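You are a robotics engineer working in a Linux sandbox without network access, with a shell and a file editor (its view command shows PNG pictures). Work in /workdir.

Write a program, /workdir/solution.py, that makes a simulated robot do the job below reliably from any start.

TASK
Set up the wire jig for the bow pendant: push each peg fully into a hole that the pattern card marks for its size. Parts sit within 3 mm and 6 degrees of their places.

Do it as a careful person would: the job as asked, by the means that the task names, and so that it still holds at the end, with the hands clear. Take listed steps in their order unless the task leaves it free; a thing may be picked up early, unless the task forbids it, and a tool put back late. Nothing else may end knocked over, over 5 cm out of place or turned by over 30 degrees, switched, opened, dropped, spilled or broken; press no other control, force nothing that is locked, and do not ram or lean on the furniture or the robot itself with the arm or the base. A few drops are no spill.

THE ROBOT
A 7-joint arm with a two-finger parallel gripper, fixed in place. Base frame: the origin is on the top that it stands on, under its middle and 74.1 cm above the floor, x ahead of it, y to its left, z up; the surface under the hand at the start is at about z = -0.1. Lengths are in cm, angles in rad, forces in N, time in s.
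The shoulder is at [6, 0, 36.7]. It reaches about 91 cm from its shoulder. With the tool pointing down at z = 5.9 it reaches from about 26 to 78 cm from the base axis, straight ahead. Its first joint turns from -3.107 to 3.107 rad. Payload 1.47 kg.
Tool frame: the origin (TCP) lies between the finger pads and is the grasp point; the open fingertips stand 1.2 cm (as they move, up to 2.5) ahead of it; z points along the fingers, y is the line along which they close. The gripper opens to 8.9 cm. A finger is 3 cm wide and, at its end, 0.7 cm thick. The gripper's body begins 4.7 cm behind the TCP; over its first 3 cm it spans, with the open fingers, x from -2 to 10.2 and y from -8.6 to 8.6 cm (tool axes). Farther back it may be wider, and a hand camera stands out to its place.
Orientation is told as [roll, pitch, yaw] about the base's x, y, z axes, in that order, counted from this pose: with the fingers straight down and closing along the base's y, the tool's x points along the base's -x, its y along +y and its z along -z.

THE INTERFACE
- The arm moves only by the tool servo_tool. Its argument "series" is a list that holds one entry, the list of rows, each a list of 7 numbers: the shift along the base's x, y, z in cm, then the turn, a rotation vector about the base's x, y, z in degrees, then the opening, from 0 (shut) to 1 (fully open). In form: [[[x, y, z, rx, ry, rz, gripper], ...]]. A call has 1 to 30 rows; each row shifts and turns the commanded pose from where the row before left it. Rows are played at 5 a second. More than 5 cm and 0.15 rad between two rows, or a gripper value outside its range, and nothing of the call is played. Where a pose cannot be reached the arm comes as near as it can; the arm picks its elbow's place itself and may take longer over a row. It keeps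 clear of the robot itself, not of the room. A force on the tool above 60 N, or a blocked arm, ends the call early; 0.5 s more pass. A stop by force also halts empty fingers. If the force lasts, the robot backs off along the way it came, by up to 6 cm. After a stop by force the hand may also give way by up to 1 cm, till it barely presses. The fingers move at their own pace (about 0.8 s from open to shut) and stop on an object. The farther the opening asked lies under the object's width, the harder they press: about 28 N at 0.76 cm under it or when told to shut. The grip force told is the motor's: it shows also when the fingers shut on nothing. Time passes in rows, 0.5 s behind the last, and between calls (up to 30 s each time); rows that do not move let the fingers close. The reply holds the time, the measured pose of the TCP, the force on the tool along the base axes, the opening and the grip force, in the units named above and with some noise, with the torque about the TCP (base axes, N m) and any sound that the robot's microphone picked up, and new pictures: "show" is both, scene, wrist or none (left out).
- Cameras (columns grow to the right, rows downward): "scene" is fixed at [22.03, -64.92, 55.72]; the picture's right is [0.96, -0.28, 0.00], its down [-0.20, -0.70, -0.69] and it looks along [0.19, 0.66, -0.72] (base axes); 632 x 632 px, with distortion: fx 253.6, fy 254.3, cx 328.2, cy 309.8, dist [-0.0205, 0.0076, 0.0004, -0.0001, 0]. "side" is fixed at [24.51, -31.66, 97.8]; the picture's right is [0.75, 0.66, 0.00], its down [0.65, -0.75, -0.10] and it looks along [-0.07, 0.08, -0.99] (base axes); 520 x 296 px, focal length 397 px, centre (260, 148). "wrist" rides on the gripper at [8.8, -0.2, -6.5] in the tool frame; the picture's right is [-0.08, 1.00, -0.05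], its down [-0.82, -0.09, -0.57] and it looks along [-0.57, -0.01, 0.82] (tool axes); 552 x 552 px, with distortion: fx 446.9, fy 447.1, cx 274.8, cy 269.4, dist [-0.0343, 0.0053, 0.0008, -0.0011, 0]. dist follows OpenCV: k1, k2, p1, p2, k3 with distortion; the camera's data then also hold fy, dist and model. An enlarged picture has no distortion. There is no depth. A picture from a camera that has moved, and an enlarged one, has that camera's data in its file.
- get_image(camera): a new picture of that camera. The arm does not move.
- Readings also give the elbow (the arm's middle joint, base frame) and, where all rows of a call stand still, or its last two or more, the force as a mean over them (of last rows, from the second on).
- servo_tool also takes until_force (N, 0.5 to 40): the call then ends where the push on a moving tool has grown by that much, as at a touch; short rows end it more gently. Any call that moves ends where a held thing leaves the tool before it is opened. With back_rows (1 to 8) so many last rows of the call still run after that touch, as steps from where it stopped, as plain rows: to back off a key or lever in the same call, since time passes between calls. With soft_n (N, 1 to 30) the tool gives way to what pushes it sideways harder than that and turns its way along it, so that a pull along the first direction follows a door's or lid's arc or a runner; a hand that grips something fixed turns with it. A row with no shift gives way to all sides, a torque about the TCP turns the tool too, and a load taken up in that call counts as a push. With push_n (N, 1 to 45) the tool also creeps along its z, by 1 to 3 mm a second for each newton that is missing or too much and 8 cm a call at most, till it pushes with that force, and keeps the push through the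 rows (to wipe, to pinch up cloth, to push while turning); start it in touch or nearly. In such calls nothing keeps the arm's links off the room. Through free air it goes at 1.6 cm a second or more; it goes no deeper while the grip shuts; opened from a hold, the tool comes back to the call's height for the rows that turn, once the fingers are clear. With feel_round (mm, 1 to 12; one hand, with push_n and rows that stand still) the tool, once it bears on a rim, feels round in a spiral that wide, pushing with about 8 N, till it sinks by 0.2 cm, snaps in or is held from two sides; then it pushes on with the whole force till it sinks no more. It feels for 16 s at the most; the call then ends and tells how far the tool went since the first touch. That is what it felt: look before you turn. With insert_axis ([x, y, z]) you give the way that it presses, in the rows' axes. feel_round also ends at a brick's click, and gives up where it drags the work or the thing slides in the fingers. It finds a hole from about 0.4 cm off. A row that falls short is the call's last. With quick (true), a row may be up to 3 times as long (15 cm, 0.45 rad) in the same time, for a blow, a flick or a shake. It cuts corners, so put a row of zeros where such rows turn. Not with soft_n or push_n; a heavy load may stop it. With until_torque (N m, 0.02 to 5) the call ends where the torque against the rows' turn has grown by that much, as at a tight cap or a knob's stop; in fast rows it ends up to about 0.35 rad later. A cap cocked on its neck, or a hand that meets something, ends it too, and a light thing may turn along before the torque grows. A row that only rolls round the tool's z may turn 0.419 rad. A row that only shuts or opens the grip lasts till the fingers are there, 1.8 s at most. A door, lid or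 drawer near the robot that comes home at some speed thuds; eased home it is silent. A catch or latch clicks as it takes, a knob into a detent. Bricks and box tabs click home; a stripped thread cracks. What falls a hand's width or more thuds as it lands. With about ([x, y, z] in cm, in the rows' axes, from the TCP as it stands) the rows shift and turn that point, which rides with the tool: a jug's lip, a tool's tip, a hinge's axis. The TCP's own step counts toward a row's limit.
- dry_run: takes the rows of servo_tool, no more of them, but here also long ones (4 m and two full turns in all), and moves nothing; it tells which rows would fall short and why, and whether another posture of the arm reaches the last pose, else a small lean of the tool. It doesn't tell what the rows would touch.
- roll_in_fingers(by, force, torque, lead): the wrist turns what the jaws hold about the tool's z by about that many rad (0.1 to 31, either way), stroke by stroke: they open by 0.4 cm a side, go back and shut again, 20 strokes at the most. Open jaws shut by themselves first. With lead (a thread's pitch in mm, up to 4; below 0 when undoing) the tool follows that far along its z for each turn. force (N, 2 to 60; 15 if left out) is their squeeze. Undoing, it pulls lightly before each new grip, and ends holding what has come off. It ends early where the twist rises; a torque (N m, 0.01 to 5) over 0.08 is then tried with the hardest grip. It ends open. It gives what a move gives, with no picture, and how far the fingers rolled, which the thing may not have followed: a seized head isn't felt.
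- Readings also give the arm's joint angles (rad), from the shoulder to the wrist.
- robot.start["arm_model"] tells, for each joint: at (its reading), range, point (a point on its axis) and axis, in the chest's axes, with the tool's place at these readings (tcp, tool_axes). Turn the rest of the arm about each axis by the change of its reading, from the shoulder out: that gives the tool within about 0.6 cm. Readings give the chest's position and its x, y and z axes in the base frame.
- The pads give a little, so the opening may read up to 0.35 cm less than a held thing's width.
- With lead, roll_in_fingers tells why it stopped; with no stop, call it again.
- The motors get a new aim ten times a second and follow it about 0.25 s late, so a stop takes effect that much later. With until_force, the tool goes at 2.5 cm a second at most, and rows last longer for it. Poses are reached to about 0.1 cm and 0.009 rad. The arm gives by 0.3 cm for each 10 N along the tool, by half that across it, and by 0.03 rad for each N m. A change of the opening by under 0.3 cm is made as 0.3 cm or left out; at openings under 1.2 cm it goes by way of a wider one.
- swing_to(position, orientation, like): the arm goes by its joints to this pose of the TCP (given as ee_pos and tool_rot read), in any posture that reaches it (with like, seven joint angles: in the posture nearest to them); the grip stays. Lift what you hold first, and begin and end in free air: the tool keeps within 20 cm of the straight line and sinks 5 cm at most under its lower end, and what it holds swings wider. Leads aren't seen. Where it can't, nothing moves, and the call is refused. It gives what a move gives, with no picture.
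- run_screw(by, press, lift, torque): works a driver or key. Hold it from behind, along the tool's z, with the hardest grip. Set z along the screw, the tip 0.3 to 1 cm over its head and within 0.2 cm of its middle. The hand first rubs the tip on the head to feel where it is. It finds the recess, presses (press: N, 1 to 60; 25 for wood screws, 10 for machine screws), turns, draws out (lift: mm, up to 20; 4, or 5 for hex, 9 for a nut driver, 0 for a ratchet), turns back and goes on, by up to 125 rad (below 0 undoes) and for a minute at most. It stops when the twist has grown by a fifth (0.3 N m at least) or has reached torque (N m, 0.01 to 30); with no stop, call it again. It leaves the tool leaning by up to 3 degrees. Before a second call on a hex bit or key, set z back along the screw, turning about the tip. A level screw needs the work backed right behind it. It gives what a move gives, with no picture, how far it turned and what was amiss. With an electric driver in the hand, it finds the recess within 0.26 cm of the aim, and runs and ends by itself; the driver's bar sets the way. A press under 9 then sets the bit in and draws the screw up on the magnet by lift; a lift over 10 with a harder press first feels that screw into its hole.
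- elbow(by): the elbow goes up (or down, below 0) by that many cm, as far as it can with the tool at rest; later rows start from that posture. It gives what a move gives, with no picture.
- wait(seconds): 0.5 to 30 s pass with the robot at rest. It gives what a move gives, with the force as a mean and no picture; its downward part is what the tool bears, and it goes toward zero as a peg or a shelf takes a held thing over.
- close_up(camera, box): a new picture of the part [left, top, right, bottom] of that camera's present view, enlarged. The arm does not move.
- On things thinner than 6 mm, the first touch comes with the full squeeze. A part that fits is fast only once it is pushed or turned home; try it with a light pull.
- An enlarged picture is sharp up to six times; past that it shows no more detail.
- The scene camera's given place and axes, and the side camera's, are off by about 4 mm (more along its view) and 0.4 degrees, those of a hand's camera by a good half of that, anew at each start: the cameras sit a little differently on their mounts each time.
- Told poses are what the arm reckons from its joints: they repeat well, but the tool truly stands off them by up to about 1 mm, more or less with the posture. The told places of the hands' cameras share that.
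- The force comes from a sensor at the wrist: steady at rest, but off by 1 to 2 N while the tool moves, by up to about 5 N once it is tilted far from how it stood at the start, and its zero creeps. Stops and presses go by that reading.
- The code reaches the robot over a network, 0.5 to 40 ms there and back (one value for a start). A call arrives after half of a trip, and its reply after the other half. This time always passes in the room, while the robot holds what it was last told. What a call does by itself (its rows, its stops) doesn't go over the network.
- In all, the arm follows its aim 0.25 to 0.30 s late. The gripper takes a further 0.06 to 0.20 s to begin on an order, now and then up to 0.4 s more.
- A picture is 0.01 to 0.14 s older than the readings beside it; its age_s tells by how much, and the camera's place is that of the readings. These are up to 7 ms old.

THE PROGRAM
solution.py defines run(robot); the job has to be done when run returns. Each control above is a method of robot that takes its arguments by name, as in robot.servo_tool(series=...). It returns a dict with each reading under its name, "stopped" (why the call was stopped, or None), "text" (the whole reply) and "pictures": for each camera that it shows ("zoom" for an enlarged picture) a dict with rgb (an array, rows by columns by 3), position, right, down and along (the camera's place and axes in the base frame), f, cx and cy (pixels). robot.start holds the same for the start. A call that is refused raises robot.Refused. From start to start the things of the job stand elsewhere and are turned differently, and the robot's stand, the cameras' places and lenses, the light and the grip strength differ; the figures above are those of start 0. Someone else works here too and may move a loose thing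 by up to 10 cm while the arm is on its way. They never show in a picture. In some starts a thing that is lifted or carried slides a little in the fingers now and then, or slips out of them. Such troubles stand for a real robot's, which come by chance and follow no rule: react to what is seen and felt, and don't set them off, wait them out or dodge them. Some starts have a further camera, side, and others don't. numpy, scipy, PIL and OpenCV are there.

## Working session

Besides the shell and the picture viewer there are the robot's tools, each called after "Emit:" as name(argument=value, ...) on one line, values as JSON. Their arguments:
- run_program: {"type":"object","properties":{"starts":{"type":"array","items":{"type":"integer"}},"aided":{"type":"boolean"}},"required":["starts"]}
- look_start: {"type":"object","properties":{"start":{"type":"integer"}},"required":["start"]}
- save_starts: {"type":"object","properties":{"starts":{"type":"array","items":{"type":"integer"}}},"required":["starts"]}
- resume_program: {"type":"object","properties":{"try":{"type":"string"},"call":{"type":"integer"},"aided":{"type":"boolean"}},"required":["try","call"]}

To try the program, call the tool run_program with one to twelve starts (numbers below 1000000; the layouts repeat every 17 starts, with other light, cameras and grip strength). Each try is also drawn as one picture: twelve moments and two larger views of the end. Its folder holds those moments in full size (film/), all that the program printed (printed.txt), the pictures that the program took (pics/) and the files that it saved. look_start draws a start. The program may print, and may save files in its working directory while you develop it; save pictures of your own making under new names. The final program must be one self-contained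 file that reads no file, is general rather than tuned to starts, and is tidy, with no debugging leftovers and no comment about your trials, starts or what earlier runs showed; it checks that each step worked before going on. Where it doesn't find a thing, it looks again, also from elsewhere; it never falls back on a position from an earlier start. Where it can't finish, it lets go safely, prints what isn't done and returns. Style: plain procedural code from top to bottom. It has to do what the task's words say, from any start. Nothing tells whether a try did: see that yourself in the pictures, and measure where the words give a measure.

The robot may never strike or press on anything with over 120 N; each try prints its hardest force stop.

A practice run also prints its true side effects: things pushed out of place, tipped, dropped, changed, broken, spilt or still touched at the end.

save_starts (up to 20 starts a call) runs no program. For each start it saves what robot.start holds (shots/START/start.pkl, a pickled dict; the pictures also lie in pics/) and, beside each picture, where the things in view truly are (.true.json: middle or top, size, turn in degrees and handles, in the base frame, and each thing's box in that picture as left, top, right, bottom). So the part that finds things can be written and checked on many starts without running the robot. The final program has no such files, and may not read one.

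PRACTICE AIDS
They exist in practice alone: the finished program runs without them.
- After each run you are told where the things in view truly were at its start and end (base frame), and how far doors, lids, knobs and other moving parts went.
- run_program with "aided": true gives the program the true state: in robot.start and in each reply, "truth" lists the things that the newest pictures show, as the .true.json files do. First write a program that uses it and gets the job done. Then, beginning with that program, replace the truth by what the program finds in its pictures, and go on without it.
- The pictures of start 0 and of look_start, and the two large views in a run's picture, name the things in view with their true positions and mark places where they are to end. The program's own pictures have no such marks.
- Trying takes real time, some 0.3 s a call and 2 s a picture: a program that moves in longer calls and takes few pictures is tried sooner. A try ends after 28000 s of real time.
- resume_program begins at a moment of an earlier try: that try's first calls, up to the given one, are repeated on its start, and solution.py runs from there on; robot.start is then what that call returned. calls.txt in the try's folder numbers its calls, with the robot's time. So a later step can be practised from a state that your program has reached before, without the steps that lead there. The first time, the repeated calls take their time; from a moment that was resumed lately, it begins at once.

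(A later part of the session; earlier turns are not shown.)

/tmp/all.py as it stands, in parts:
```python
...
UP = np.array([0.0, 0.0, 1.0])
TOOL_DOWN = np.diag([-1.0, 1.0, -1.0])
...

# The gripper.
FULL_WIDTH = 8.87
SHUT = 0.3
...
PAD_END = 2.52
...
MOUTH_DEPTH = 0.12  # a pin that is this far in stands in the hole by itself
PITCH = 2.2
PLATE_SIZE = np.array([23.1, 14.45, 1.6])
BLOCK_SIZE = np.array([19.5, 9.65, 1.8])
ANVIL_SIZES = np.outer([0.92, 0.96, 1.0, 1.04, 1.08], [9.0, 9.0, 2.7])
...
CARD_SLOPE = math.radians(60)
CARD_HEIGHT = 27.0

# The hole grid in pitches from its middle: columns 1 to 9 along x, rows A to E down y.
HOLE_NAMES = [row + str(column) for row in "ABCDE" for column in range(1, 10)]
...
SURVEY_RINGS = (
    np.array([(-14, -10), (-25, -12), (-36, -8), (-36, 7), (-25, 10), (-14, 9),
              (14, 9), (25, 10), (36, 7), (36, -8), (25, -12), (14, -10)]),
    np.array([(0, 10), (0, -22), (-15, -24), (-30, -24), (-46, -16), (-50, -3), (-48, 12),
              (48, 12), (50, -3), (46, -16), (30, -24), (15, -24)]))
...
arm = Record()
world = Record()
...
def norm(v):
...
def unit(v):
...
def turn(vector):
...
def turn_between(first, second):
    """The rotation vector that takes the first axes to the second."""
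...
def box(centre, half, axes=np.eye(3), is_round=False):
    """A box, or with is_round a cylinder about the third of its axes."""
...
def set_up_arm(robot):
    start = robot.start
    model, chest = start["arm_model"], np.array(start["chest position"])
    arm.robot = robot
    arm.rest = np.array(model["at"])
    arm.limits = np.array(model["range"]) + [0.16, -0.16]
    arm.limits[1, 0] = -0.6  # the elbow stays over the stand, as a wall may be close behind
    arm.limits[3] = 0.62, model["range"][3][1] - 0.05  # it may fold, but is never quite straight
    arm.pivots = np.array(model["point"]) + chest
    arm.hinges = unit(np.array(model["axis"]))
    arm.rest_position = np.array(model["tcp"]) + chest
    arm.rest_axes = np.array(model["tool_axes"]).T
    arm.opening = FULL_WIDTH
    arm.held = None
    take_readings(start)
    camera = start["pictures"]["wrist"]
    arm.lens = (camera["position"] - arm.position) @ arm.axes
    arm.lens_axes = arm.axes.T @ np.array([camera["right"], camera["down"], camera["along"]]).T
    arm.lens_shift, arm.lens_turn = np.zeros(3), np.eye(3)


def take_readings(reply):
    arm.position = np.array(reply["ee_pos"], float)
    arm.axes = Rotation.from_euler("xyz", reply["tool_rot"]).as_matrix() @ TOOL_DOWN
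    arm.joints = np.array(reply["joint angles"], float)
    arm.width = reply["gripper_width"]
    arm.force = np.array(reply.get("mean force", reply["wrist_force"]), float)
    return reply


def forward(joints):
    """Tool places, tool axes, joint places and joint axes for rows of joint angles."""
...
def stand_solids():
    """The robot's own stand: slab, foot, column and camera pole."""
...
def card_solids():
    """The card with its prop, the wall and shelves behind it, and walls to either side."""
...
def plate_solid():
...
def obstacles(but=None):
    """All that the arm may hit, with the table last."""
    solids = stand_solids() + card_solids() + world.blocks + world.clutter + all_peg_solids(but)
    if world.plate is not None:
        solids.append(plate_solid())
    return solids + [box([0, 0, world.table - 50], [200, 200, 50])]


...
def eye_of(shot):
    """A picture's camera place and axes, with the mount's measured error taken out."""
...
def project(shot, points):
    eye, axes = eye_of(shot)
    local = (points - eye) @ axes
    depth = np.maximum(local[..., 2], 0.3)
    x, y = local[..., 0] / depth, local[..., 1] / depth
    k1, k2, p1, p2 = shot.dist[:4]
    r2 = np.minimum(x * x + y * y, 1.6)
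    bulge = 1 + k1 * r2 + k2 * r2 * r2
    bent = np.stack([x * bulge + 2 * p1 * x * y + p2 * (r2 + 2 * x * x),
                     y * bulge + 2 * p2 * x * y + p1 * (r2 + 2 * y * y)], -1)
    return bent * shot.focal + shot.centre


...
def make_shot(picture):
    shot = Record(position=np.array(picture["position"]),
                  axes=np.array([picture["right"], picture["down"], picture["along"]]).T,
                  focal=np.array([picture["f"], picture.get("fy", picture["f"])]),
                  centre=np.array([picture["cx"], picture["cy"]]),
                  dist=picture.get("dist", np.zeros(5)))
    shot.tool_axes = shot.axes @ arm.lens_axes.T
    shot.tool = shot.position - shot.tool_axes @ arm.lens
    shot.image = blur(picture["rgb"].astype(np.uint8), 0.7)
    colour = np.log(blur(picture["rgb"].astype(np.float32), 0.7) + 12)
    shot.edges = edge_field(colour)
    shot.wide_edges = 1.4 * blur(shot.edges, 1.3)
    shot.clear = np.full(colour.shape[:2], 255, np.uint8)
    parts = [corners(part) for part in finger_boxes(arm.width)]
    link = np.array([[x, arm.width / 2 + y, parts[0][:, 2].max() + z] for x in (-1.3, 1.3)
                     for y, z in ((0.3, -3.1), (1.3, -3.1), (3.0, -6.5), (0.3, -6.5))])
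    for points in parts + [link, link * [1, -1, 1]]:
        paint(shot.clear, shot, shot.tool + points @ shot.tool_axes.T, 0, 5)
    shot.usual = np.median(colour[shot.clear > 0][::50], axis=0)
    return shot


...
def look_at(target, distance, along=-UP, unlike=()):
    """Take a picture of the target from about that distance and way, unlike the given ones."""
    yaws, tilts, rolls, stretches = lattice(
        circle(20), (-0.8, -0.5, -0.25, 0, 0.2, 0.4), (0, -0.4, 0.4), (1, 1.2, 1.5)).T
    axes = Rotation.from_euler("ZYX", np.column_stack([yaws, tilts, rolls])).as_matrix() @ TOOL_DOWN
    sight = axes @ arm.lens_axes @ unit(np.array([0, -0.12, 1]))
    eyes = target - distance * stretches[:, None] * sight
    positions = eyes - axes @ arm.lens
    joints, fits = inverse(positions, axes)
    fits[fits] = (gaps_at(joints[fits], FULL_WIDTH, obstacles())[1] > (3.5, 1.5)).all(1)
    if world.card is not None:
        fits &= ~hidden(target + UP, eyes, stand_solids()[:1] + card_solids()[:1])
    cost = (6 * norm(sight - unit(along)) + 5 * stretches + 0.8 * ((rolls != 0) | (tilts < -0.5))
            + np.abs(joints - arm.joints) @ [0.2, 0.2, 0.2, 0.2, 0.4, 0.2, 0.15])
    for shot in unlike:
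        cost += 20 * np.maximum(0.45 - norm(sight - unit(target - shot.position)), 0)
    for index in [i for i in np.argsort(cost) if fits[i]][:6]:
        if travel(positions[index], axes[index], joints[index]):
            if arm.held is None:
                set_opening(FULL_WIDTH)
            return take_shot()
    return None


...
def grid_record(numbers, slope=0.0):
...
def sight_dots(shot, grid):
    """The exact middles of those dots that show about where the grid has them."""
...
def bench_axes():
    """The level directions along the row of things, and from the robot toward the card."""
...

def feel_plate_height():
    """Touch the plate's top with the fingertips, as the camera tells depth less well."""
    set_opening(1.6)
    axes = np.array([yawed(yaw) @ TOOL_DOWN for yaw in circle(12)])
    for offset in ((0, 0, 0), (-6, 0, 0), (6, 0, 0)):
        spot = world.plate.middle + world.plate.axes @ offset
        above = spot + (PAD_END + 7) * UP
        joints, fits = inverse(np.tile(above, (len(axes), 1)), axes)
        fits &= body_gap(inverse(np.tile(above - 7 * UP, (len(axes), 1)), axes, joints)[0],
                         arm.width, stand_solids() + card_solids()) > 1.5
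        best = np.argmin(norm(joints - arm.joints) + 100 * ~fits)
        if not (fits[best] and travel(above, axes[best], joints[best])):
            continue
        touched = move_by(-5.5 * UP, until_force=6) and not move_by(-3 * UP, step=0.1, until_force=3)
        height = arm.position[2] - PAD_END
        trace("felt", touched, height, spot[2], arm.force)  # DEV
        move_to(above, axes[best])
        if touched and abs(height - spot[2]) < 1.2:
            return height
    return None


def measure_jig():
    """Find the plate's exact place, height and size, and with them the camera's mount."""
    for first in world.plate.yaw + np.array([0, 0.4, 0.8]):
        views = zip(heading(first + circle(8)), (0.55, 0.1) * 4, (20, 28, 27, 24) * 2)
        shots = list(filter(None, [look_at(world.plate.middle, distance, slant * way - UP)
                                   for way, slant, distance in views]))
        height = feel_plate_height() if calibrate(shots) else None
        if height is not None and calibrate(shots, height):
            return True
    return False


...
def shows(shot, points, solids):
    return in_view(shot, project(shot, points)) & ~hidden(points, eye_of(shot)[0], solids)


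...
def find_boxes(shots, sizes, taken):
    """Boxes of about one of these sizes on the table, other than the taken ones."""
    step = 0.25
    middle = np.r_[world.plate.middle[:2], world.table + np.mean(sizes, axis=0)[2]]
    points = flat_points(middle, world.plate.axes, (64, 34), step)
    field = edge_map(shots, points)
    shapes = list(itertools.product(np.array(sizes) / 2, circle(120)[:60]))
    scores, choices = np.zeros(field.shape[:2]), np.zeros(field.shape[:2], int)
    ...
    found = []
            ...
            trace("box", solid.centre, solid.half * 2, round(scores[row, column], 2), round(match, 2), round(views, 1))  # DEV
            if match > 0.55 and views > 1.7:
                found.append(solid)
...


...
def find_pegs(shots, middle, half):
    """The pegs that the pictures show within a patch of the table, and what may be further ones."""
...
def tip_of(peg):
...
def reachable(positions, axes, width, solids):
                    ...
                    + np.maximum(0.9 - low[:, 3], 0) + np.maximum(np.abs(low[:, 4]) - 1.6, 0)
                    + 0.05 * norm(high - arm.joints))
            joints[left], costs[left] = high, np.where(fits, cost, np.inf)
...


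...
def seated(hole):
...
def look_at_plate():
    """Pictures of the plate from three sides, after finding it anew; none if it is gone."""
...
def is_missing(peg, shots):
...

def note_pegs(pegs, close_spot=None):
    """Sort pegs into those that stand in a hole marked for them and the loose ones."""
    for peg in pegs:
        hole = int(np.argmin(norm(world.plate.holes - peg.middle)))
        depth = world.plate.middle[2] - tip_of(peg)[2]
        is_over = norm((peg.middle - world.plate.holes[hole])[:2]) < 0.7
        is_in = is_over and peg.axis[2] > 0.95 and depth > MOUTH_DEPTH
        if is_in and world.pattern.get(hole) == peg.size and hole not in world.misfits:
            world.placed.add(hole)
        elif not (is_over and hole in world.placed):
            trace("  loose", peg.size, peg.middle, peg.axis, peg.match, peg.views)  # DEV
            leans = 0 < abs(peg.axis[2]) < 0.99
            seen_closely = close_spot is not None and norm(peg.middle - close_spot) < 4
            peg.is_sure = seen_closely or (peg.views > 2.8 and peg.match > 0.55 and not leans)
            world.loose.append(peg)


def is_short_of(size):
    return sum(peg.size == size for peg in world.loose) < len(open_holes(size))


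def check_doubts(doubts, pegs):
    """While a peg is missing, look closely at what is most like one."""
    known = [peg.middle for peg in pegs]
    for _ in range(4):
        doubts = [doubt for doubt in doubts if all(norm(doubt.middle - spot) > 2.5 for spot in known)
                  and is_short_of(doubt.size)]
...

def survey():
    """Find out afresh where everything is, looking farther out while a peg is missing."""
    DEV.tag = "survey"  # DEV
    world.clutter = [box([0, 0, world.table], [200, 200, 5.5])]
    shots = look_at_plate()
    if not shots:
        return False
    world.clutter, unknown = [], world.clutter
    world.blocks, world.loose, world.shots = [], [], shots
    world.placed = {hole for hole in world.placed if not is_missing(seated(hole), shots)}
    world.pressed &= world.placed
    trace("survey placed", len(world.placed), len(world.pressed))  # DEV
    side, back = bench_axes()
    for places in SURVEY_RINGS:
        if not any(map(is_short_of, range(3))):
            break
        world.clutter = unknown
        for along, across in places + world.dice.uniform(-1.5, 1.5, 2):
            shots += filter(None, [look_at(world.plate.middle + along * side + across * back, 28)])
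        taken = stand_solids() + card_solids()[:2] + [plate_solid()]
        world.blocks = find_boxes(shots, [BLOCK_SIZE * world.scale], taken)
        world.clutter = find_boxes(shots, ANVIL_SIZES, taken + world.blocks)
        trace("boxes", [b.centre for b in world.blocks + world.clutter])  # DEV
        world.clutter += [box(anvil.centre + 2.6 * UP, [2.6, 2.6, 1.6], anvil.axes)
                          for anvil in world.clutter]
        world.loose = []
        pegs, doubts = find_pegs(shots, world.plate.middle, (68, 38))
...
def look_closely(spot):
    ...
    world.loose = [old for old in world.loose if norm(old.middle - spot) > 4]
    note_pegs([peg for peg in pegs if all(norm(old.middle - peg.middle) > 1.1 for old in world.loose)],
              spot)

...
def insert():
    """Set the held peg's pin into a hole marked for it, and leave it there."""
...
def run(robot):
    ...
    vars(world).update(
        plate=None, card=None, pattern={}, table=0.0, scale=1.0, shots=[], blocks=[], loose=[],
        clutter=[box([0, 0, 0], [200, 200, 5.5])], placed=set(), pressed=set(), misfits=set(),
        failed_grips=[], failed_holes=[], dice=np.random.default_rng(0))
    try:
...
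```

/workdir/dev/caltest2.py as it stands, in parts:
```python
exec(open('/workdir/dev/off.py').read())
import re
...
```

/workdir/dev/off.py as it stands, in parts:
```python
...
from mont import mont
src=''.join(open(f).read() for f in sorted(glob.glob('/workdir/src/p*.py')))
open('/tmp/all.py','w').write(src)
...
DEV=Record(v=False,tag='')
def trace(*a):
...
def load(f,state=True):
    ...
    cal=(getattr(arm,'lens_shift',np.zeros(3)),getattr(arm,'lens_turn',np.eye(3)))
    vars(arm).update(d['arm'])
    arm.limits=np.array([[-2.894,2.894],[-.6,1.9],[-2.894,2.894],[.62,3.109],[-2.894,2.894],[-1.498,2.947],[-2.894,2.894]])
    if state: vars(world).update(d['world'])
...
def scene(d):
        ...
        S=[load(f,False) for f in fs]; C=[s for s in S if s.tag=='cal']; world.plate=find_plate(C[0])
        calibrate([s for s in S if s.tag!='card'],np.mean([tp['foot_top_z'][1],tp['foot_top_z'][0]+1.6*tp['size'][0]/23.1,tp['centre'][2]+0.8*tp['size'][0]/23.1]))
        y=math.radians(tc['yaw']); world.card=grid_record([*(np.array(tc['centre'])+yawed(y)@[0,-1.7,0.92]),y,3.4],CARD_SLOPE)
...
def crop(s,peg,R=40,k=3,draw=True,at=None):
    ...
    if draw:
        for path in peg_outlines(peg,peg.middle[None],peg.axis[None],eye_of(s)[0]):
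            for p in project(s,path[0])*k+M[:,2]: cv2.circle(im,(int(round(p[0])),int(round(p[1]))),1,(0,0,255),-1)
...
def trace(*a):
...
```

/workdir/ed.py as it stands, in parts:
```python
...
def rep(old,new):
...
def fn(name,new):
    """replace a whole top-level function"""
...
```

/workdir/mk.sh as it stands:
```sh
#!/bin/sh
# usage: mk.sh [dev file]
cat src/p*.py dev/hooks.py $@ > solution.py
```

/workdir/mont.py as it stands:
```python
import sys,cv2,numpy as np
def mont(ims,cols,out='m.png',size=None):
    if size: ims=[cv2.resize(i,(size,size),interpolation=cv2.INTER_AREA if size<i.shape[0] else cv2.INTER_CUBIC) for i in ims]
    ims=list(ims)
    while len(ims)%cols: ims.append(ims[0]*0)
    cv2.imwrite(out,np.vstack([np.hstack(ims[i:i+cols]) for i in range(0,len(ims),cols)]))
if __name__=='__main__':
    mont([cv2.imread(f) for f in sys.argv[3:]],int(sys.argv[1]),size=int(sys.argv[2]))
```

```bash
cd /workdir && grep -h -A1 "REFUSED" runs/02[034]_*/log.txt runs/019*/log.txt | sed 's/  */ /g; s/\[ /[/g; s/ \]/]/g; s/it found no way there; nothing moved/nw/' | grep -v '^--' | cut -c1-130 | awk '/REFUSED/{if(p)print p; p=$0; next}{print p " => " $2,$3; p=""}'
```

```text
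[25] REFUSED nw [-1.08 0.17 0.11 2.7 1.25 0.61 0.48] [-1.97 0.3 0.06 2.58 1.09 0.98 -2.65] => held 0.62
[27] REFUSED nw [-0.25 0.24 -0.4 2.4 1.45 0.06 1.8] [0.21 0.07 -0.58 2.59 2.25 -0.19 1.65] => STOP stopped
[81] REFUSED nw [0.01 0.08 0.06 2.72 2.04 -0.21 0.94] [0.22 0.07 -0.01 2.77 1.22 -0.04 0.41] => held 0.62
[23] REFUSED nw [-1.4 0.36 0.17 2.46 1.43 0.57 0.56] [-1.96 0.4 0.11 2.41 1.37 0.79 -2.67] => held 0.69
[35] REFUSED nw [-1.06 0.17 0.12 2.63 1.03 0.13 -1.81] [-0.7 0.17 0.28 2.63 1.94 -0.12 -1.52] => STOP stopped
[35] REFUSED nw [-0.08 -0.11 -0.19 2.53 1.49 0.12 -1.03] [0.53 -0.14 -0.32 2.64 2.15 -0.26 -0.86] => STOP stopped
[30] REFUSED nw [-1.87 0.29 0.09 2.55 0.97 0.69 0.48] [-2.25 0.75 0.09 1.81 1.05 1.02 -2.44] => held 0.72
[42] REFUSED nw [-1.87 0.34 0.13 2.51 1.26 0.65 0.5] [-2.34 0.45 0.04 2.31 0.65 1.1 -2.81] => held 0.57
[53] REFUSED nw [-1.33 0.26 0.52 2.47 2.17 -0.19 1.72] [-1.22 0.35 0.27 2.33 1.48 0.07 1.24] => held 0.78
[60] REFUSED nw [-0.11 -0.35 -0.22 2.65 2.16 -0.38 1.58] [0.07 -0.43 -0.17 2.69 1.41 0.11 0.93] => held 0.73
[27] REFUSED nw [-1.88 0.29 0.09 2.55 0.97 0.69 0.47] [-2.24 0.75 0.1 1.82 1.06 1. -2.44] => held 0.64
[52] REFUSED nw [0.06 -0.05 -0.61 2.57 2.19 -0.33 -0.41] [-0.3 0.08 -0.41 2.48 1.4 -0.05 0.5] => held 0.57
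[58] REFUSED nw [-1.53 0.22 0.69 2.53 2.17 -0.16 1.68] [-1.37 0.33 0.39 2.36 1.48 0.09 1.22] => held 0.66
[23] REFUSED nw [-1.09 0.18 0.11 2.7 1.25 0.61 0.46] [-1.91 0.31 0.02 2.57 1.06 1. -2.65] => STOP stopped
[31] REFUSED nw [-1.13 0.21 0.11 2.68 1.28 0.67 0.4] [-1.66 0.69 0.07 1.86 0.7 1.19 -2.58] => held 0.61
[33] REFUSED nw [0.05 0.01 -0.55 2.4 1.42 0.05 0.15] [0.49 -0.04 -0.81 2.45 2.21 -0.31 -0.74] => STOP stopped
[83] REFUSED nw [0.11 0.46 0.21 2.18 1.06 0.42 1.15] [-0.34 0.74 0.13 1.85 0.93 1.06 -2.48] => held 0.73
[105] REFUSED nw [-0.88 0.27 0.31 2.45 1.45 0.02 1.54] [-0.58 0.22 0.46 2.51 2.21 -0.2 1.68] => STOP stopped
[36] REFUSED nw [0.2 0.01 -0.45 2.3 1.45 0.05 -1.] [0.85 -0.1 -0.69 2.42 2.19 -0.34 -0.97] => STOP stopped
[42] REFUSED nw [1.88 1.06 -0.07 1.39 -0.61 1.55 2.64] [1.46 0.5 -0.01 2.09 -0.43 0.95 -0.07] => glimpse 0.83
[87] REFUSED nw [-1.64 0.85 1.54 2.78 2.89 -0.49 1.63] [-1.27 1.35 0.84 2.51 2.77 -0.33 1.24] => NO WAY
[87] REFUSED nw [-1.68 0.87 1.63 2.78 2.87 -0.53 1.72] [-1.63 0.95 1.55 2.78 2.75 -0.51 1.79] => NO WAY
[87] REFUSED nw [-1.67 0.86 1.66 2.81 2.89 -0.5 1.73] [-1.63 0.95 1.55 2.78 2.75 -0.51 1.79] => NO WAY
[87] REFUSED nw [-1.69 0.86 1.65 2.8 2.89 -0.52 1.71] [-1.63 0.95 1.55 2.78 2.75 -0.51 1.79] => NO WAY
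[87] REFUSED nw [-1.69 0.34 0.71 2.59 1.29 0.3 1.07] [-1.69 0.6 1.38 2.63 2.09 -0.22 1.57] => STOP stopped
[150] REFUSED nw [-0.31 0.22 0.08 2.65 2.65 -0.31 -1.07] [-0.02 0.01 -0.04 2.91 2.1 0.06 -0.46] => held 0.63
[40] REFUSED nw [-1.42 0.37 0.06 2.38 0.64 0.86 0.46] [-1.92 0.69 0.06 2.07 0.61 1.25 -2.85] => held 0.69
[34] REFUSED nw [-0.6 0.33 -0. 2.31 -0.05 1.05 -0.05] [-0.98 0.89 -0.12 1.56 -0.7 1.28 2.48] => held 0.64
[37] REFUSED nw [0.3 -0.09 -0.51 2.46 1.45 0.1 -1.] [0.9 -0.13 -0.75 2.54 2.13 -0.27 -1.01] => STOP stopped
[23] REFUSED nw [0.29 0.61 0.07 1.99 0.63 0.93 0.65] [-0.12 0.87 0.13 1.62 1.03 0.98 -2.31] => held 0.67
[35] REFUSED nw [0.21 0.7 0.12 1.87 0.83 0.73 0.94] [0.57 0.94 0.08 1.42 0.45 1.55 -2.84] => held 0.49
```

```bash
cd /workdir && cat > /tmp/e.py <<'EOF'
import sys,glob,re; sys.path.insert(0,'/workdir')
from ed import *
rep('''    arm.held = None
    take_readings(start)
''','''    arm.held = None
    arm.joint_errors, arm.lens_shift, arm.lens_turn = np.zeros(7), np.zeros(3), np.eye(3)
    take_readings(start)
''')
rep('''    arm.lens_shift, arm.lens_turn = np.zeros(3), np.eye(3)


def take''','''

def take''')
fn('take_readings','''
def true_pose(position, axes, joints):
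    """A told pose of the tool or its camera, with the joints' measured errors taken out."""
    _, _, (pivots,), (hinges,) = forward(joints[None])
    return (position + arm.joint_errors @ np.cross(hinges, position - pivots),
            turn(arm.joint_errors @ hinges) @ axes)


def take_readings(reply):
    arm.joints = np.array(reply["joint angles"], float)
    arm.told = (np.array(reply["ee_pos"], float),
                Rotation.from_euler("xyz", reply["tool_rot"]).as_matrix() @ TOOL_DOWN, arm.joints)
    arm.position, arm.axes = true_pose(*arm.told)
    arm.width = reply["gripper_width"]
    arm.force = np.array(reply.get("mean force", reply["wrist_force"]), float)
    return reply
''')
fn('eye_of','''
def place_eye(shot):
    """Work out where the tool and the lens were for a picture, with measured errors taken out."""
    position, axes = true_pose(*shot.told)
    shot.tool_axes = axes @ arm.lens_axes.T
    shot.tool = position - shot.tool_axes @ arm.lens
    shot.eye, shot.axes = position + axes @ arm.lens_shift, axes @ arm.lens_turn
''')
rep('''    eye, axes = eye_of(shot)
    local = (points - eye) @ axes
''','''    local = (points - shot.eye) @ shot.axes
''')
rep('''    shot = Record(position=np.array(picture["position"]),
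                  axes=np.array([picture["right"], picture["down"], picture["along"]]).T,
''','''    axes = np.array([picture["right"], picture["down"], picture["along"]]).T
    shot = Record(told=(np.array(picture["position"]), axes, arm.joints),
''')
rep('''    shot.tool_axes = shot.axes @ arm.lens_axes.T
    shot.tool = shot.position - shot.tool_axes @ arm.lens
''','''    place_eye(shot)
''')
rep('unit(target - shot.position)','unit(target - shot.eye)')
rep('''    eye, axes = eye_of(shot)
    reach = (eye[2] - height) / max(-axes[2, 2], 0.6)
    middle = np.r_[(eye + reach * axes[:, 2])[:2], height]
''','''    reach = (shot.eye[2] - height) / max(-shot.axes[2, 2], 0.6)
    middle = np.r_[(shot.eye + reach * shot.axes[:, 2])[:2], height]
''')
for f in glob.glob('/workdir/src/p*.py')+['/workdir/dev/off.py']:
    s=open(f).read(); open(f,'w').write(s.replace('eye_of(shot)[0]','shot.eye').replace('eye_of(s)[0]','s.eye'))
fn('calibrate','''
def calibrate(shots, touch=None):
    """From views of the plate from all sides: its exact place and size, and the arm's errors."""
    found = [(shot, plate) for shot, plate in zip(shots, map(find_plate, shots)) if plate]
    way = sum(plate.axes[:, 0] for _, plate in found)
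    sightings = [sight_dots(shot, plate) for shot, plate in found if plate.axes[:, 0] @ way > 1.5]
    if len(sightings) < 4:
        return False

    def misses(values):
        world.plate = grid_record(values[:5])
        arm.lens_shift, arm.lens_turn, arm.joint_errors = values[5:8], turn(values[8:11]), values[11:]
        for shot in shots:
            place_eye(shot)
        off_touch = true_pose(*touch)[0][2] - PAD_END - values[2] if touch else 0
        return np.concatenate([(project(shot, world.plate.holes[which]) - pixels).ravel()
                               for shot, which, pixels in sightings]
                              + [values[5:] / LIKELY_ERRORS, [off_touch / 0.003]])

    guess = np.r_[world.plate.middle, math.atan2(way[1], way[0]), world.plate.pitch, 0 * LIKELY_ERRORS]
    left = np.abs(misses(least_squares(misses, guess, loss="soft_l1", x_scale="jac").x))
    trace("calibrated", len(sightings), round(np.percentile(left, 90), 2), arm.lens_shift, np.degrees(turn_between(np.eye(3), arm.lens_turn)), np.degrees(arm.joint_errors), world.plate.middle, round(world.plate.pitch / PITCH, 3))  # DEV
    if np.percentile(left, 90) > 2:
        misses(guess)
        return False
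    world.scale = world.plate.pitch / PITCH
    world.table = world.plate.middle[2] - PLATE_SIZE[2] * world.scale
    return True
''')
rep('''# The gripper.
''','''# How far off the hand camera's place and turn, and the joints' readings, are likely to be.
LIKELY_ERRORS = np.repeat([0.3, 0.005, 0.0005], [3, 3, 7])

# The gripper.
''')
rep('def feel_plate_height():','def feel_plate():')
rep('''"""Touch the plate's top with the fingertips, as the camera tells depth less well."""''','''"""The told pose with the fingertips on the plate, whose height the camera tells less well."""''')
rep('''        height = arm.position[2] - PAD_END
''','''        touch, height = arm.told, arm.position[2] - PAD_END
''')
rep('''            return height
''','''            return touch
''')
rep('''        height = feel_plate_height() if calibrate(shots) else None
        if height is not None and calibrate(shots, height):
''','''        touch = calibrate(shots) and feel_plate()
        if touch and calibrate(shots, touch):
''')
rep('if match > 0.55 and views > 1.7:','if match > 0.52 and views > 1.7:')
rep('''                    + 0.05 * norm(high - arm.joints))''','''                    + 4 * np.maximum(np.abs(low[:, 2]) - 0.6, 0) + 0.05 * norm(high - arm.joints))''')
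fn('note_pegs','''
def note_pegs(pegs, close_spot=None):
    """Sort newly seen pegs into those that stand in a hole marked for them and the loose ones."""
    for peg in [peg for peg in pegs if all(norm(old.middle - peg.middle) > 1.1 for old in world.loose)]:
        hole = int(np.argmin(norm(world.plate.holes - peg.middle)))
        depth = world.plate.middle[2] - tip_of(peg)[2]
        is_over = norm((peg.middle - world.plate.holes[hole])[:2]) < 0.7
        is_in = is_over and peg.axis[2] > 0.95 and depth > MOUTH_DEPTH
        if is_in and world.pattern.get(hole) == peg.size and hole not in world.misfits:
            world.placed.add(hole)
        elif not (is_over and hole in world.placed):
            trace("  loose", peg.size, peg.middle, peg.axis, peg.match, peg.views)  # DEV
            leans = 0 < abs(peg.axis[2]) < 0.99
            seen_closely = close_spot is not None and norm(peg.middle - close_spot) < 4
            peg.is_sure = seen_closely or (peg.views > 2.8 and peg.match > 0.55 and not leans)
            world.loose.append(peg)


def note_boxes(shots):
    """Add the peg blocks that the pictures show, and the bench block with the work on it."""
    taken = stand_solids() + card_solids()[:2] + [plate_solid()] + world.clutter
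    world.blocks += find_boxes(shots, [BLOCK_SIZE * world.scale], taken + world.blocks)
    for anvil in find_boxes(shots, ANVIL_SIZES, taken + world.blocks):
        world.clutter += [anvil, box(anvil.centre + 2.6 * UP, [2.6, 2.6, 1.6], anvil.axes)]
    trace("boxes", [b.centre for b in world.blocks + world.clutter])  # DEV
''')
fn('survey','''
def survey():
    """Find out afresh where everything is, looking farther out while a peg is missing."""
    DEV.tag = "survey"  # DEV
    world.unseen = UNSEEN_HEIGHT
    shots = look_at_plate()
    if not shots:
        return False
    world.blocks, world.clutter, world.loose, world.shots = [], [], [], shots
    world.placed = {hole for hole in world.placed if not is_missing(seated(hole), shots)}
    world.pressed &= world.placed
    trace("survey placed", len(world.placed), len(world.pressed))  # DEV
    side, back = bench_axes()
    for places in SURVEY_RINGS:
        if any(map(is_short_of, range(3))):
            world.unseen = UNSEEN_HEIGHT
            for along, across in places + world.dice.uniform(-1.5, 1.5, 2):
                shots += filter(None, [look_at(world.plate.middle + along * side + across * back, 28)])
            world.unseen = 0.0
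            note_boxes(shots)
            pegs, doubts = find_pegs(shots, world.plate.middle, (68, 38))
            note_pegs(pegs)
            check_doubts(doubts, pegs)
    world.unseen = 0.0
    return True
''')
rep('''    note_pegs([peg for peg in pegs if all(norm(old.middle - peg.middle) > 1.1 for old in world.loose)],
              spot)''','''    note_pegs(pegs, spot)''')
rep('''    """All that the arm may hit, with the table last."""''','''    """All that the arm may hit; last the table, with what may stand on it unseen."""''')
rep('''box([0, 0, world.table - 50], [200, 200, 50])''','''box([0, 0, world.table + world.unseen - 50], [200, 200, 50])''')
rep('''CARD_HEIGHT = 27.0
''','''CARD_HEIGHT = 27.0
UNSEEN_HEIGHT = 5.5  # all but the card is lower than this
''')
rep('''        plate=None, card=None, pattern={}, table=0.0, scale=1.0, shots=[], blocks=[], loose=[],
        clutter=[box([0, 0, 0], [200, 200, 5.5])], placed=set(), pressed=set(), misfits=set(),
''','''        plate=None, card=None, pattern={}, table=0.0, unseen=UNSEEN_HEIGHT, scale=1.0, shots=[],
        blocks=[], clutter=[], loose=[], placed=set(), pressed=set(), misfits=set(),
''')
EOF
python3 /tmp/e.py && grep -n "eye_of\|shot\.position" src/*.py; python3 - <<'EOF'
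s=open('/workdir/dev/off.py').read()
s=s.replace("    vars(arm).update(d['arm'])\n","    arm.joint_errors=np.zeros(7); world.unseen=0.0; vars(arm).update(d['arm'])\n")
open('/workdir/dev/off.py','w').write(s)
EOF
./mk.sh && python3 -c "import solution"; export OMP_NUM_THREADS=1 OPENBLAS_NUM_THREADS=1; cat > /tmp/t.py <<'EOF'
exec(open('/workdir/dev/off.py').read())
DEV.v=True; d='runs/024_start113'
V=[load(f'{d}/k/{i:03d}.pkl') for i in range(13,28)]
S=[load(f'{d}/k/{i:03d}.pkl') for i in range(5,13)]
t=time.time(); calibrate(S); calibrate(S,(np.array([29.3,-14.2,1.17+PAD_END]),TOOL_DOWN,np.array([-0.5,0.05,0,2.9,0,0.2,0]))); print(time.time()-t)
for v in V: place_eye(v)
world.clutter=[]; note_boxes(V); p,q=find_pegs(V,world.plate.middle,(68,38)); note_pegs(p); print(len(p),len(q))
EOF
python3 /tmp/t.py | sed 's/\(\.[0-9][0-9]\)[0-9]*/\1/g'
```

```text
calibrated 8 0.42 [ 0.23  0.05 -0.18] [-0.24 -0.15 -0.13] [ 0.    0.12 -0.05 -0.01  0.14  0.   -0.  ] [ 29.25 -14.16   1.07] 0.97
calibrated 8 0.42 [ 0.24  0.09 -0.23] [-0.21 -0.18 -0.12] [ 0.    0.13 -0.05 -0.01  0.14  0.03 -0.  ] [ 29.23 -14.15   1.11] 0.97
2.04
box [ 30.77 -33.89   0.62] [18.83  9.32  1.74] 0.39 0.87 6.9
box [27.25  6.48  0.66] [18.77  9.29  1.73] 0.38 0.83 5.9
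box [33.66 22.64  1.09] [9.  9.  2.7] 0.29 0.78 4.5
boxes [array([ 30.77, -33.89,   0.62]), array([27.25,  6.48,  0.66]), array([33.66, 22.64,  1.09]), array([33.66, 22.64,  3.69])]
  loose 1 [ 41.11 -40.65   1.46] [0. 0. 1.] 0.8 5.78
  loose 1 [22.2  12.51  1.53] [0. 0. 1.] 0.71 6.41
  loose 1 [ 18.1 -38.3   1.5] [0. 0. 1.] 0.68 5.72
  loose 0 [38.26  5.28  1.46] [-0.09 -0.16  0.98] 0.64 4.0
  loose 0 [30.22 13.01  1.47] [0. 0. 1.] 0.66 6.0
  loose 1 [36.33 12.89  1.46] [-0.  0.  1.] 0.73 5.54
  loose 2 [23.32  3.94  2.51] [0. 0. 1.] 0.61 6.91
  loose 0 [ 31.16 -41.83   1.46] [0. 0. 1.] 0.71 5.0
  loose 0 [ 19.19 -30.21   1.47] [-0.  0.  1.] 0.68 5.9
  loose 0 [26.28  0.34  1.53] [0. 0. 1.] 0.58 7.67
  loose 0 [ 28.2  -27.56   0.25] [-0.03  1.   -0.  ] 0.58 6.2
  loose 2 [ 42.54 -30.1    0.72] [ 1.   0.1 -0. ] 0.71 5.83
12 7
```

Emit:
run_program(starts=[116,117,118,119,120,121])

```text
start 116: the program ran to its end; ended at 1300 s after 757 calls; force stops 0; side effects: none; picture: runs/025_start116/film.png
truly, at the start (base frame, cm): wire jig plate middle [27.9, -21.1, -0.1], turned -91.0 degrees; small peg middle [31.6, -7.2, 0.6], turned 8.0 degrees; medium peg middle [39.5, 2.3, 0.6], turned -178.0 degrees; small peg middle [28.5, -6.7, 0.6], turned 27.0 degrees; large peg middle [25.7, 9.4, 0.2], turned -8.0 degrees; small peg middle [40.1, -6.2, -0.3], turned 90.0 degrees; medium peg middle [30.9, 14.6, 0.6], turned 98.0 degrees; medium peg middle [17.6, -35.9, 0.6], turned 73.0 degrees; small peg middle [13.4, -36.8, 0.6], turned 163.0 degrees; large peg middle [25.0, -51.1, 0.2], turned 3.0 degrees; small peg middle [35.1, -40.3, 0.6], turned -103.0 degrees; medium peg middle [14.8, -47.7, 0.6], turned 8.0 degrees; small peg middle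 [33.0, -49.8, 0.6], turned -124.0 degrees; pattern card middle [52.1, -20.5, 12.4], turned -95.0 degrees; left peg block middle [27.9, -1.0, 0.0], turned -96.0 degrees; brooch back middle [38.5, 13.1, 2.4], turned -141.0 degrees
truly, at the end (base frame, cm): wire jig plate middle [27.9, -21.1, -0.1], turned -91.0 degrees; small peg middle [23.5, -18.8, 1.3], turned -37.0 degrees; medium peg middle [32.3, -21.2, 1.3], turned 137.0 degrees; small peg middle [32.4, -16.7, 1.3], turned 58.0 degrees; large peg middle [30.0, -27.8, 1.3], turned -144.0 degrees; small peg middle [25.8, -12.2, 1.3], turned 174.0 degrees; medium peg middle [25.6, -25.5, 1.3], turned 66.0 degrees; medium peg middle [27.9, -21.1, 1.3], turned 104.0 degrees; small peg middle [25.5, -30.0, 1.3], turned -168.0 degrees; large peg middle [30.2, -14.5, 1.3], turned -146.0 degrees; small peg middle [32.3, -25.6, 1.3], turned -88.0 degrees; medium peg middle [25.7, -16.6, 1.3], turned -157.0 degrees; small peg middle [23.4, -23.2, 1.3], turned -94.0 degrees; pattern card middle [52.1, -20.5, 12.4], turned -95.0 degrees; left peg block middle [27.9, -1.0, 0.0], turned -96.0 degrees; right peg block middle [23.7, -42.8, 0.0], turned -96.0 degrees
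All 12 pegs are pushed home in their marked holes.

start 117: the program ran to its end; ended at 1291 s after 756 calls; force stops 0; side effects: none; picture: runs/025_start117/film.png
truly, at the start (base frame, cm): wire jig plate middle [14.1, -32.0, 0.1], turned -134.0 degrees; small peg middle [26.3, -7.0, 0.7], turned -137.0 degrees; medium peg middle [32.7, -12.6, 0.7], turned 28.0 degrees; small peg middle [21.5, -19.9, 0.7], turned -164.0 degrees; large peg middle [34.9, -23.2, 0.4], turned -124.0 degrees; small peg middle [30.3, -26.0, 0.7], turned 27.0 degrees; medium peg middle [18.2, -16.7, 0.7], turned 43.0 degrees; medium peg middle [10.6, -48.2, 0.1], turned 131.0 degrees; large peg middle [4.1, -43.8, 0.7], turned 101.0 degrees; small peg middle [7.7, -46.0, 0.7], turned 132.0 degrees; medium peg middle [-11.3, -42.5, 0.7], turned -53.0 degrees; small peg middle [2.4, -59.6, -0.1], turned -142.0 degrees; pattern card middle [24.4, -51.7, 12.6], turned -130.0 degrees; right peg block middle [-0.7, -47.4, 0.2], turned -130.0 degrees; left peg block middle [26.0, -15.0, 0.2], turned -130.0 degrees
truly, at the end (base frame, cm): wire jig plate middle [14.1, -32.0, 0.1], turned -134.0 degrees; small peg middle [14.2, -38.0, 1.4], turned -7.0 degrees; medium peg middle [15.4, -27.5, 1.4], turned -66.0 degrees; small peg middle [18.4, -24.5, 1.4], turned -179.0 degrees; large peg middle [11.2, -38.0, 1.4], turned 174.0 degrees; small peg middle [6.8, -36.6, 1.4], turned -18.0 degrees; medium peg middle [14.1, -32.0, 1.4], turned 12.0 degrees; medium peg middle [9.6, -33.6, 1.4], turned 120.0 degrees; small peg middle [20.0, -31.9, 1.4], turned -30.0 degrees; large peg middle [19.9, -28.9, 1.4], turned 131.0 degrees; small peg middle [9.6, -30.6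, 1.4], turned 147.0 degrees; medium peg middle [17.1, -34.9, 1.4], turned -24.0 degrees; small peg middle [12.5, -27.6, 1.4], turned -48.0 degrees; pattern card middle [24.4, -51.7, 12.6], turned -130.0 degrees; right peg block middle [-0.7, -47.4, 0.2], turned -130.0 degrees; left peg block middle [26.0, -15.0, 0.2], turned -130.0 degrees
All 12 pegs are pushed home in their marked holes.

start 118: the program ran to its end; ended at 1697 s after 1022 calls; force stops 0; side effects: none; picture: runs/025_start118/film.png
truly, at the start (base frame, cm): wire jig plate middle [22.4, -19.4, 0.4], turned -101.0 degrees; small peg middle [30.9, 8.0, 0.2], turned 4.0 degrees; medium peg middle [35.1, 3.3, 1.0], turned -91.0 degrees; small peg middle [30.2, -6.6, 0.2], turned -178.0 degrees; large peg middle [20.8, 7.3, 1.0], turned -87.0 degrees; small peg middle [26.6, 6.6, 1.0], turned -77.0 degrees; medium peg middle [33.8, -5.5, 1.0], turned 148.0 degrees; medium peg middle [22.9, -48.1, 1.0], turned -54.0 degrees; small peg middle [16.3, -34.3, 1.0], turned -127.0 degrees; large peg middle [29.5, -35.5, 1.0], turned 127.0 degrees; small peg middle [31.0, -39.6, 1.0], turned 87.0 degrees; medium peg middle [5.1, -43.4, 0.4], turned 87.0 degrees; small peg middle [34.4, -44.9, 0.2], turned 48.0 degrees; right peg block middle [19.7, -41.2, 0.5], turned -95.0 degrees; pattern card middle [45.5, -23.4, 12.8], turned -96.0 degrees
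truly, at the end (base frame, cm): wire jig plate middle [22.4, -19.4, 0.4], turned -101.0 degrees; small peg middle [18.4, -16.3, 1.8], turned -23.0 degrees; medium peg middle [26.8, -20.2, 1.8], turned -136.0 degrees; small peg middle [17.6, -20.7, 1.8], turned -122.0 degrees; large peg middle [25.9, -13.1, 1.8], turned -128.0 degrees; small peg middle [21.9, -10.1, 1.8], turned -165.0 degrees; medium peg middle [22.4, -19.3, 1.8], turned -61.0 degrees; medium peg middle [21.1, -14.5, 1.8], turned 65.0 degrees; small peg middle [26.0, -24.6, 1.8], turned -143.0 degrees; large peg middle [23.4, -26.4, 1.8], turned 127.0 degrees; small peg middle [27.7, -15.8, 1.8], turned 86.0 degrees; medium peg middle [19.4, -23.4, 1.8], turned 129.0 degrees; small peg middle [18.5, -27.8, 1.8], turned 23.0 degrees; right peg block middle [19.7, -41.2, 0.5], turned -95.0 degrees; pattern card middle [45.5, -23.4, 12.8], turned -96.0 degrees; left peg block middle [23.5, 0.7, 0.5], turned -95.0 degrees
All 12 pegs are pushed home in their marked holes.

start 119: the program ran to its end; ended at 1074 s after 667 calls; force stops 0; side effects: none; picture: runs/025_start119/film.png
truly, at the start (base frame, cm): wire jig plate middle [29.6, -13.7, 0.7], turned -91.0 degrees; small peg middle [20.9, 8.9, 2.2], turned -37.0 degrees; medium peg middle [26.4, 13.1, 1.3], turned -143.0 degrees; small peg middle [22.2, 12.5, 1.3], turned 127.0 degrees; large peg middle [33.3, 14.0, 1.0], turned 77.0 degrees; small peg middle [23.5, -0.2, 0.5], turned -1.0 degrees; medium peg middle [38.9, 2.8, 0.7], turned 92.0 degrees; medium peg middle [26.3, -41.6, 1.3], turned -121.0 degrees; small peg middle [31.7, -41.3, 1.3], turned -38.0 degrees; large peg middle [15.8, -32.3, 1.0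], turned -90.0 degrees; medium peg middle [38.9, -40.7, 1.3], turned 35.0 degrees; small peg middle [40.5, -38.0, 1.3], turned -110.0 degrees; right peg block middle [29.6, -35.1, 0.8], turned -88.0 degrees; pattern card middle [52.8, -15.7, 13.2], turned -86.0 degrees
truly, at the end (base frame, cm): wire jig plate middle [29.6, -13.7, 0.7], turned -91.0 degrees; small peg middle [27.6, -5.1, 2.0], turned -53.0 degrees; medium peg middle [27.5, -9.4, 2.0], turned 142.0 degrees; small peg middle [25.3, -15.8, 2.0], turned 68.0 degrees; large peg middle [31.9, -7.3, 2.0], turned 21.0 degrees; small peg middle [27.4, -22.2, 2.0], turned 39.0 degrees; medium peg middle [33.9, -13.7, 2.0], turned -130.0 degrees; medium peg middle [29.6, -13.7, 2.0], turned -76.0 degrees; small peg middle [25.4, -11.5, 2.0], turned -83.0 degrees; large peg middle [31.7, -20.1, 2.0], turned -169.0 degrees; small peg middle [33.9, -18.0, 2.0], turned -31.0 degrees; medium peg middle [27.4, -17.9, 2.0], turned 52.0 degrees; small peg middle [34.0, -9.4, 2.0], turned 159.0 degrees; pattern card middle [52.8, -15.7, 13.2], turned -86.0 degrees; left peg block middle [27.8, 6.9, 0.8], turned -88.0 degrees; right peg block middle [29.6, -35.1, 0.8], turned -88.0 degrees
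All 12 pegs are pushed home in their marked holes.

start 120: the program ran to its end; ended at 1035 s after 657 calls; force stops 0; side effects: none; picture: runs/025_start120/film.png
truly, at the start (base frame, cm): wire jig plate middle [54.6, 20.5, 0.1], turned 3.0 degrees; small peg middle [37.1, 34.3, -0.1], turned 173.0 degrees; medium peg middle [40.5, 26.3, 0.1], turned -96.0 degrees; large peg middle [27.0, 17.2, 0.8], turned 178.0 degrees; small peg middle [39.8, 22.8, 0.8], turned 94.0 degrees; medium peg middle [40.0, 19.6, 0.8], turned 3.0 degrees; medium peg middle [68.6, 11.3, 0.8], turned -146.0 degrees; large peg middle [76.2, 6.2, 0.8], turned -34.0 degrees; small peg middle [81.6, 19.6, 0.8], turned 93.0 degrees; medium peg middle [70.5, 6.7, 0.8], turned 15.0 degrees; small peg middle [69.3, 17.7, 0.8], turned 34.0 degrees; left peg block middle [33.8, 20.9, 0.2], turned -4.0 degrees; right peg block middle [75.6, 17.7, 0.2], turned -4.0 degrees
truly, at the end (base frame, cm): wire jig plate middle [54.6, 20.5, 0.1], turned 3.0 degrees; small peg middle [52.6, 15.9, 1.5], turned -108.0 degrees; medium peg middle [50.3, 18.0, 1.5], turned 150.0 degrees; small peg middle [57.1, 16.1, 1.5], turned -28.0 degrees; large peg middle [47.8, 22.4, 1.5], turned 163.0 degrees; small peg middle [45.8, 17.8, 1.5], turned 80.0 degrees; medium peg middle [54.6, 20.5, 1.5], turned -11.0 degrees; medium peg middle [54.4, 24.9, 1.5], turned -131.0 degrees; small peg middle [58.8, 25.2, 1.5], turned 53.0 degrees; large peg middle [61.2, 23.0, 1.5], turned -19.0 degrees; small peg middle [49.9, 24.7, 1.5], turned 108.0 degrees; medium peg middle [59.2, 18.5, 1.5], turned 1.0 degrees; small peg middle [63.6, 18.7, 1.5], turned 34.0 degrees; pattern card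 middle [51.6, 44.1, 12.6], turned -6.0 degrees; left peg block middle [33.8, 20.9, 0.2], turned -4.0 degrees; right peg block middle [75.6, 17.7, 0.2], turned -4.0 degrees
All 12 pegs are pushed home in their marked holes.

start 121: the program ran to its end; ended at 1097 s after 684 calls; force stops 0; side effects: none; picture: runs/025_start121/film.png
truly, at the start (base frame, cm): wire jig plate middle [27.9, -21.8, 0.7], turned -90.0 degrees; small peg middle [27.1, 7.7, 0.5], turned -162.0 degrees; medium peg middle [29.3, -8.2, 0.7], turned -53.0 degrees; small peg middle [36.7, -3.7, 1.3], turned -88.0 degrees; large peg middle [22.1, -7.9, 0.9], turned -170.0 degrees; small peg middle [25.3, 6.5, 1.3], turned -158.0 degrees; medium peg middle [31.8, -2.1, 2.2], turned -83.0 degrees; medium peg middle [19.0, -48.0, 1.3], turned -96.0 degrees; small peg middle [15.0, -38.8, 0.5], turned 90.0 degrees; large peg middle [32.8, -47.5, 1.3], turned 23.0 degrees; small peg middle [40.3, -45.4, 1.3], turned -143.0 degrees; medium peg middle [23.6, -35.4, 0.7], turned -169.0 degrees; small peg middle [39.8, -37.8, 1.3], turned 134.0 degrees; right peg block middle [28.8, -41.6, 0.8], turned -86.0 degrees; pattern card middle [51.4, -21.1, 13.1], turned -88.0 degrees
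truly, at the end (base frame, cm): wire jig plate middle [27.9, -21.8, 0.7], turned -90.0 degrees; small peg middle [25.8, -30.6, 2.0], turned 148.0 degrees; medium peg middle [27.9, -21.8, 2.0], turned -162.0 degrees; small peg middle [23.5, -19.6, 2.0], turned -133.0 degrees; large peg middle [30.1, -15.2, 2.0], turned 57.0 degrees; small peg middle [25.7, -13.0, 2.0], turned -129.0 degrees; medium peg middle [32.3, -21.7, 2.0], turned -113.0 degrees; medium peg middle [25.7, -17.4, 2.0], turned -178.0 degrees; small peg middle [23.6, -24.0, 2.0], turned 8.0 degrees; large peg middle [30.2, -28.3, 2.0], turned 23.0 degrees; small peg middle [32.3, -17.4, 2.0], turned -142.0 degrees; medium peg middle [25.8, -26.2, 2.0], turned 177.0 degrees; small peg middle [32.3, -26.2, 2.0], turned 134.0 degrees; pattern card middle [51.4, -21.1, 13.1], turned -88.0 degrees; left peg block middle [24.6, -0.5, 0.8], turned -83.0 degrees; right peg block middle [28.8, -41.6, 0.8], turned -86.0 degrees
All 12 pegs are pushed home in their marked holes.
```

```bash
cd /workdir && python3 sum.py runs/025_* | cut -c1-300; grep -h "ON PLATE" runs/025_*/log.txt | awk '{printf "%s ", $4}'; grep -h "calibrated" runs/025_*/log.txt | sed 's/  */ /g' | awk 'NR%2==0'
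```

```text
runs/025_start116 {'survey': 3, 'DOUBT': 1, 'PICK': 17, 'no insertion': 4, 'set down': 4, 'PRESSED': 12, 'STOP': 14, 'LOST': 2, 'INSERT FAILED': 1, 'ON PLATE': 1, 'END': 1} ['[99] END None 1165.44 141.7']
   press -0.13/12 -0.11/15 -0.13/12 -0.13/12 -0.13/15 -0.14/17 -0.15/12 -0.12/18 -0.13/12 -0.13/12 -0.11/12 -0.1/18
runs/025_start117 {'survey': 2, 'PICK': 21, 'no insertion': 8, 'set down': 6, 'PRESSED': 12, 'STOP': 14, 'REFUSED': 2, 'LOST': 2, 'ON PLATE': 2, 'GONE': 1, 'END': 1} ['[95] END None 1100.25 113.8']
   press -0.18/16 -0.13/12 -0.16/12 -0.12/12 -0.14/12 -0.12/13 -0.16/12 -0.14/12 -0.13/18 -0.12/12 -0.16/13 -0.13/12
runs/025_start118 {'survey': 4, 'PICK': 22, 'REFUSED': 6, 'STOP': 19, 'LOST': 4, 'no insertion': 9, 'set down': 7, 'PRESSED': 12, 'NO GRIP': 12, 'ON PLATE': 2, 'NUDGE': 3, 'END': 1} ['[134] END None 1478.48 169.64']
   press -0.14/16 -0.13/16 -0.13/12 -0.13/12 -0.17/22 -0.14/18 -0.14/12 -0.14/19 -0.11/15 -0.13/13 -0.14/19 -0.12/18
runs/025_start119 {'survey': 2, 'PICK': 14, 'REFUSED': 1, 'PRESSED': 12, 'STOP': 13, 'no insertion': 2, 'set down': 2, 'ON PLATE': 1, 'END': 1} ['[69] END None 967.47 93.34']
   press -0.14/12 -0.14/12 -0.13/12 -0.13/12 -0.12/16 -0.14/12 -0.15/15 -0.14/12 -0.13/12 -0.13/12 -0.15/12 -0.11/12
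runs/025_start120 {'survey': 2, 'PICK': 14, 'no insertion': 2, 'set down': 2, 'PRESSED': 12, 'REFUSED': 1, 'STOP': 3, 'ON PLATE': 1, 'END': 1} ['[63] END None 950.77 79.41']
   press -0.14/15 -0.13/12 -0.13/19 -0.12/12 -0.08/18 -0.13/12 -0.13/12 -0.14/20 -0.14/24 -0.08/16 -0.12/12 -0.14/12
runs/025_start121 {'survey': 2, 'PICK': 17, 'PRESSED': 12, 'STOP': 13, 'no insertion': 4, 'set down': 4, 'REFUSED': 1, 'GONE': 1, 'END': 1} ['[74] END None 988.55 102.12']
   press -0.09/12 -0.13/13 -0.1/12 -0.13/12 -0.11/15 -0.12/12 -0.12/13 -0.13/12 -0.12/15 -0.13/14 -0.1/14 -0.12/12
-0.06 -0.06 -0.06 -0.06 -0.14 -0.04 -0.03 [14] calibrated 7 0.37 [-0.13 0.21 -0.7 ] [-0.35 0.03 0.1 ] [ 0. -0.01 0. -0.01 -0.13 -0.08 0. ] [ 27.9 -21.06 0.71] 1.02
[11] calibrated 8 0.36 [ 0.32 0.04 -0.42] [-0.04 -0.21 -0.03] [-0. 0. 0.03 -0.04 0.02 -0.02 0. ] [ 14.08 -32.02 0.88] 0.96
[13] calibrated 8 0.34 [ 0.16 -0.02 0.01] [-0.01 0.36 -0.21] [ 0. 0.02 0.05 0.02 0.01 0.05 -0. ] [ 22.45 -19.36 1.21] 1.03
[11] calibrated 8 0.34 [ 0.13 -0.09 -0.26] [-0.08 0.08 -0.09] [-0. -0.01 0.01 -0. 0.04 0.02 -0. ] [ 29.63 -13.65 1.5 ] 0.98
[11] calibrated 8 0.32 [ 0.15 0.2 -0.44] [0.22 0.03 0.19] [ 0. -0.01 -0.02 -0.02 -0.05 -0.02 0. ] [54.61 20.42 0.95] 1.02
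[11] calibrated 8 0.38 [ 0.33 -0.22 0.2 ] [-0.01 0.03 -0.31] [-0. -0.01 0.09 -0.02 0.05 -0.05 -0. ] [ 27.95 -21.74 1.47] 1.0
```

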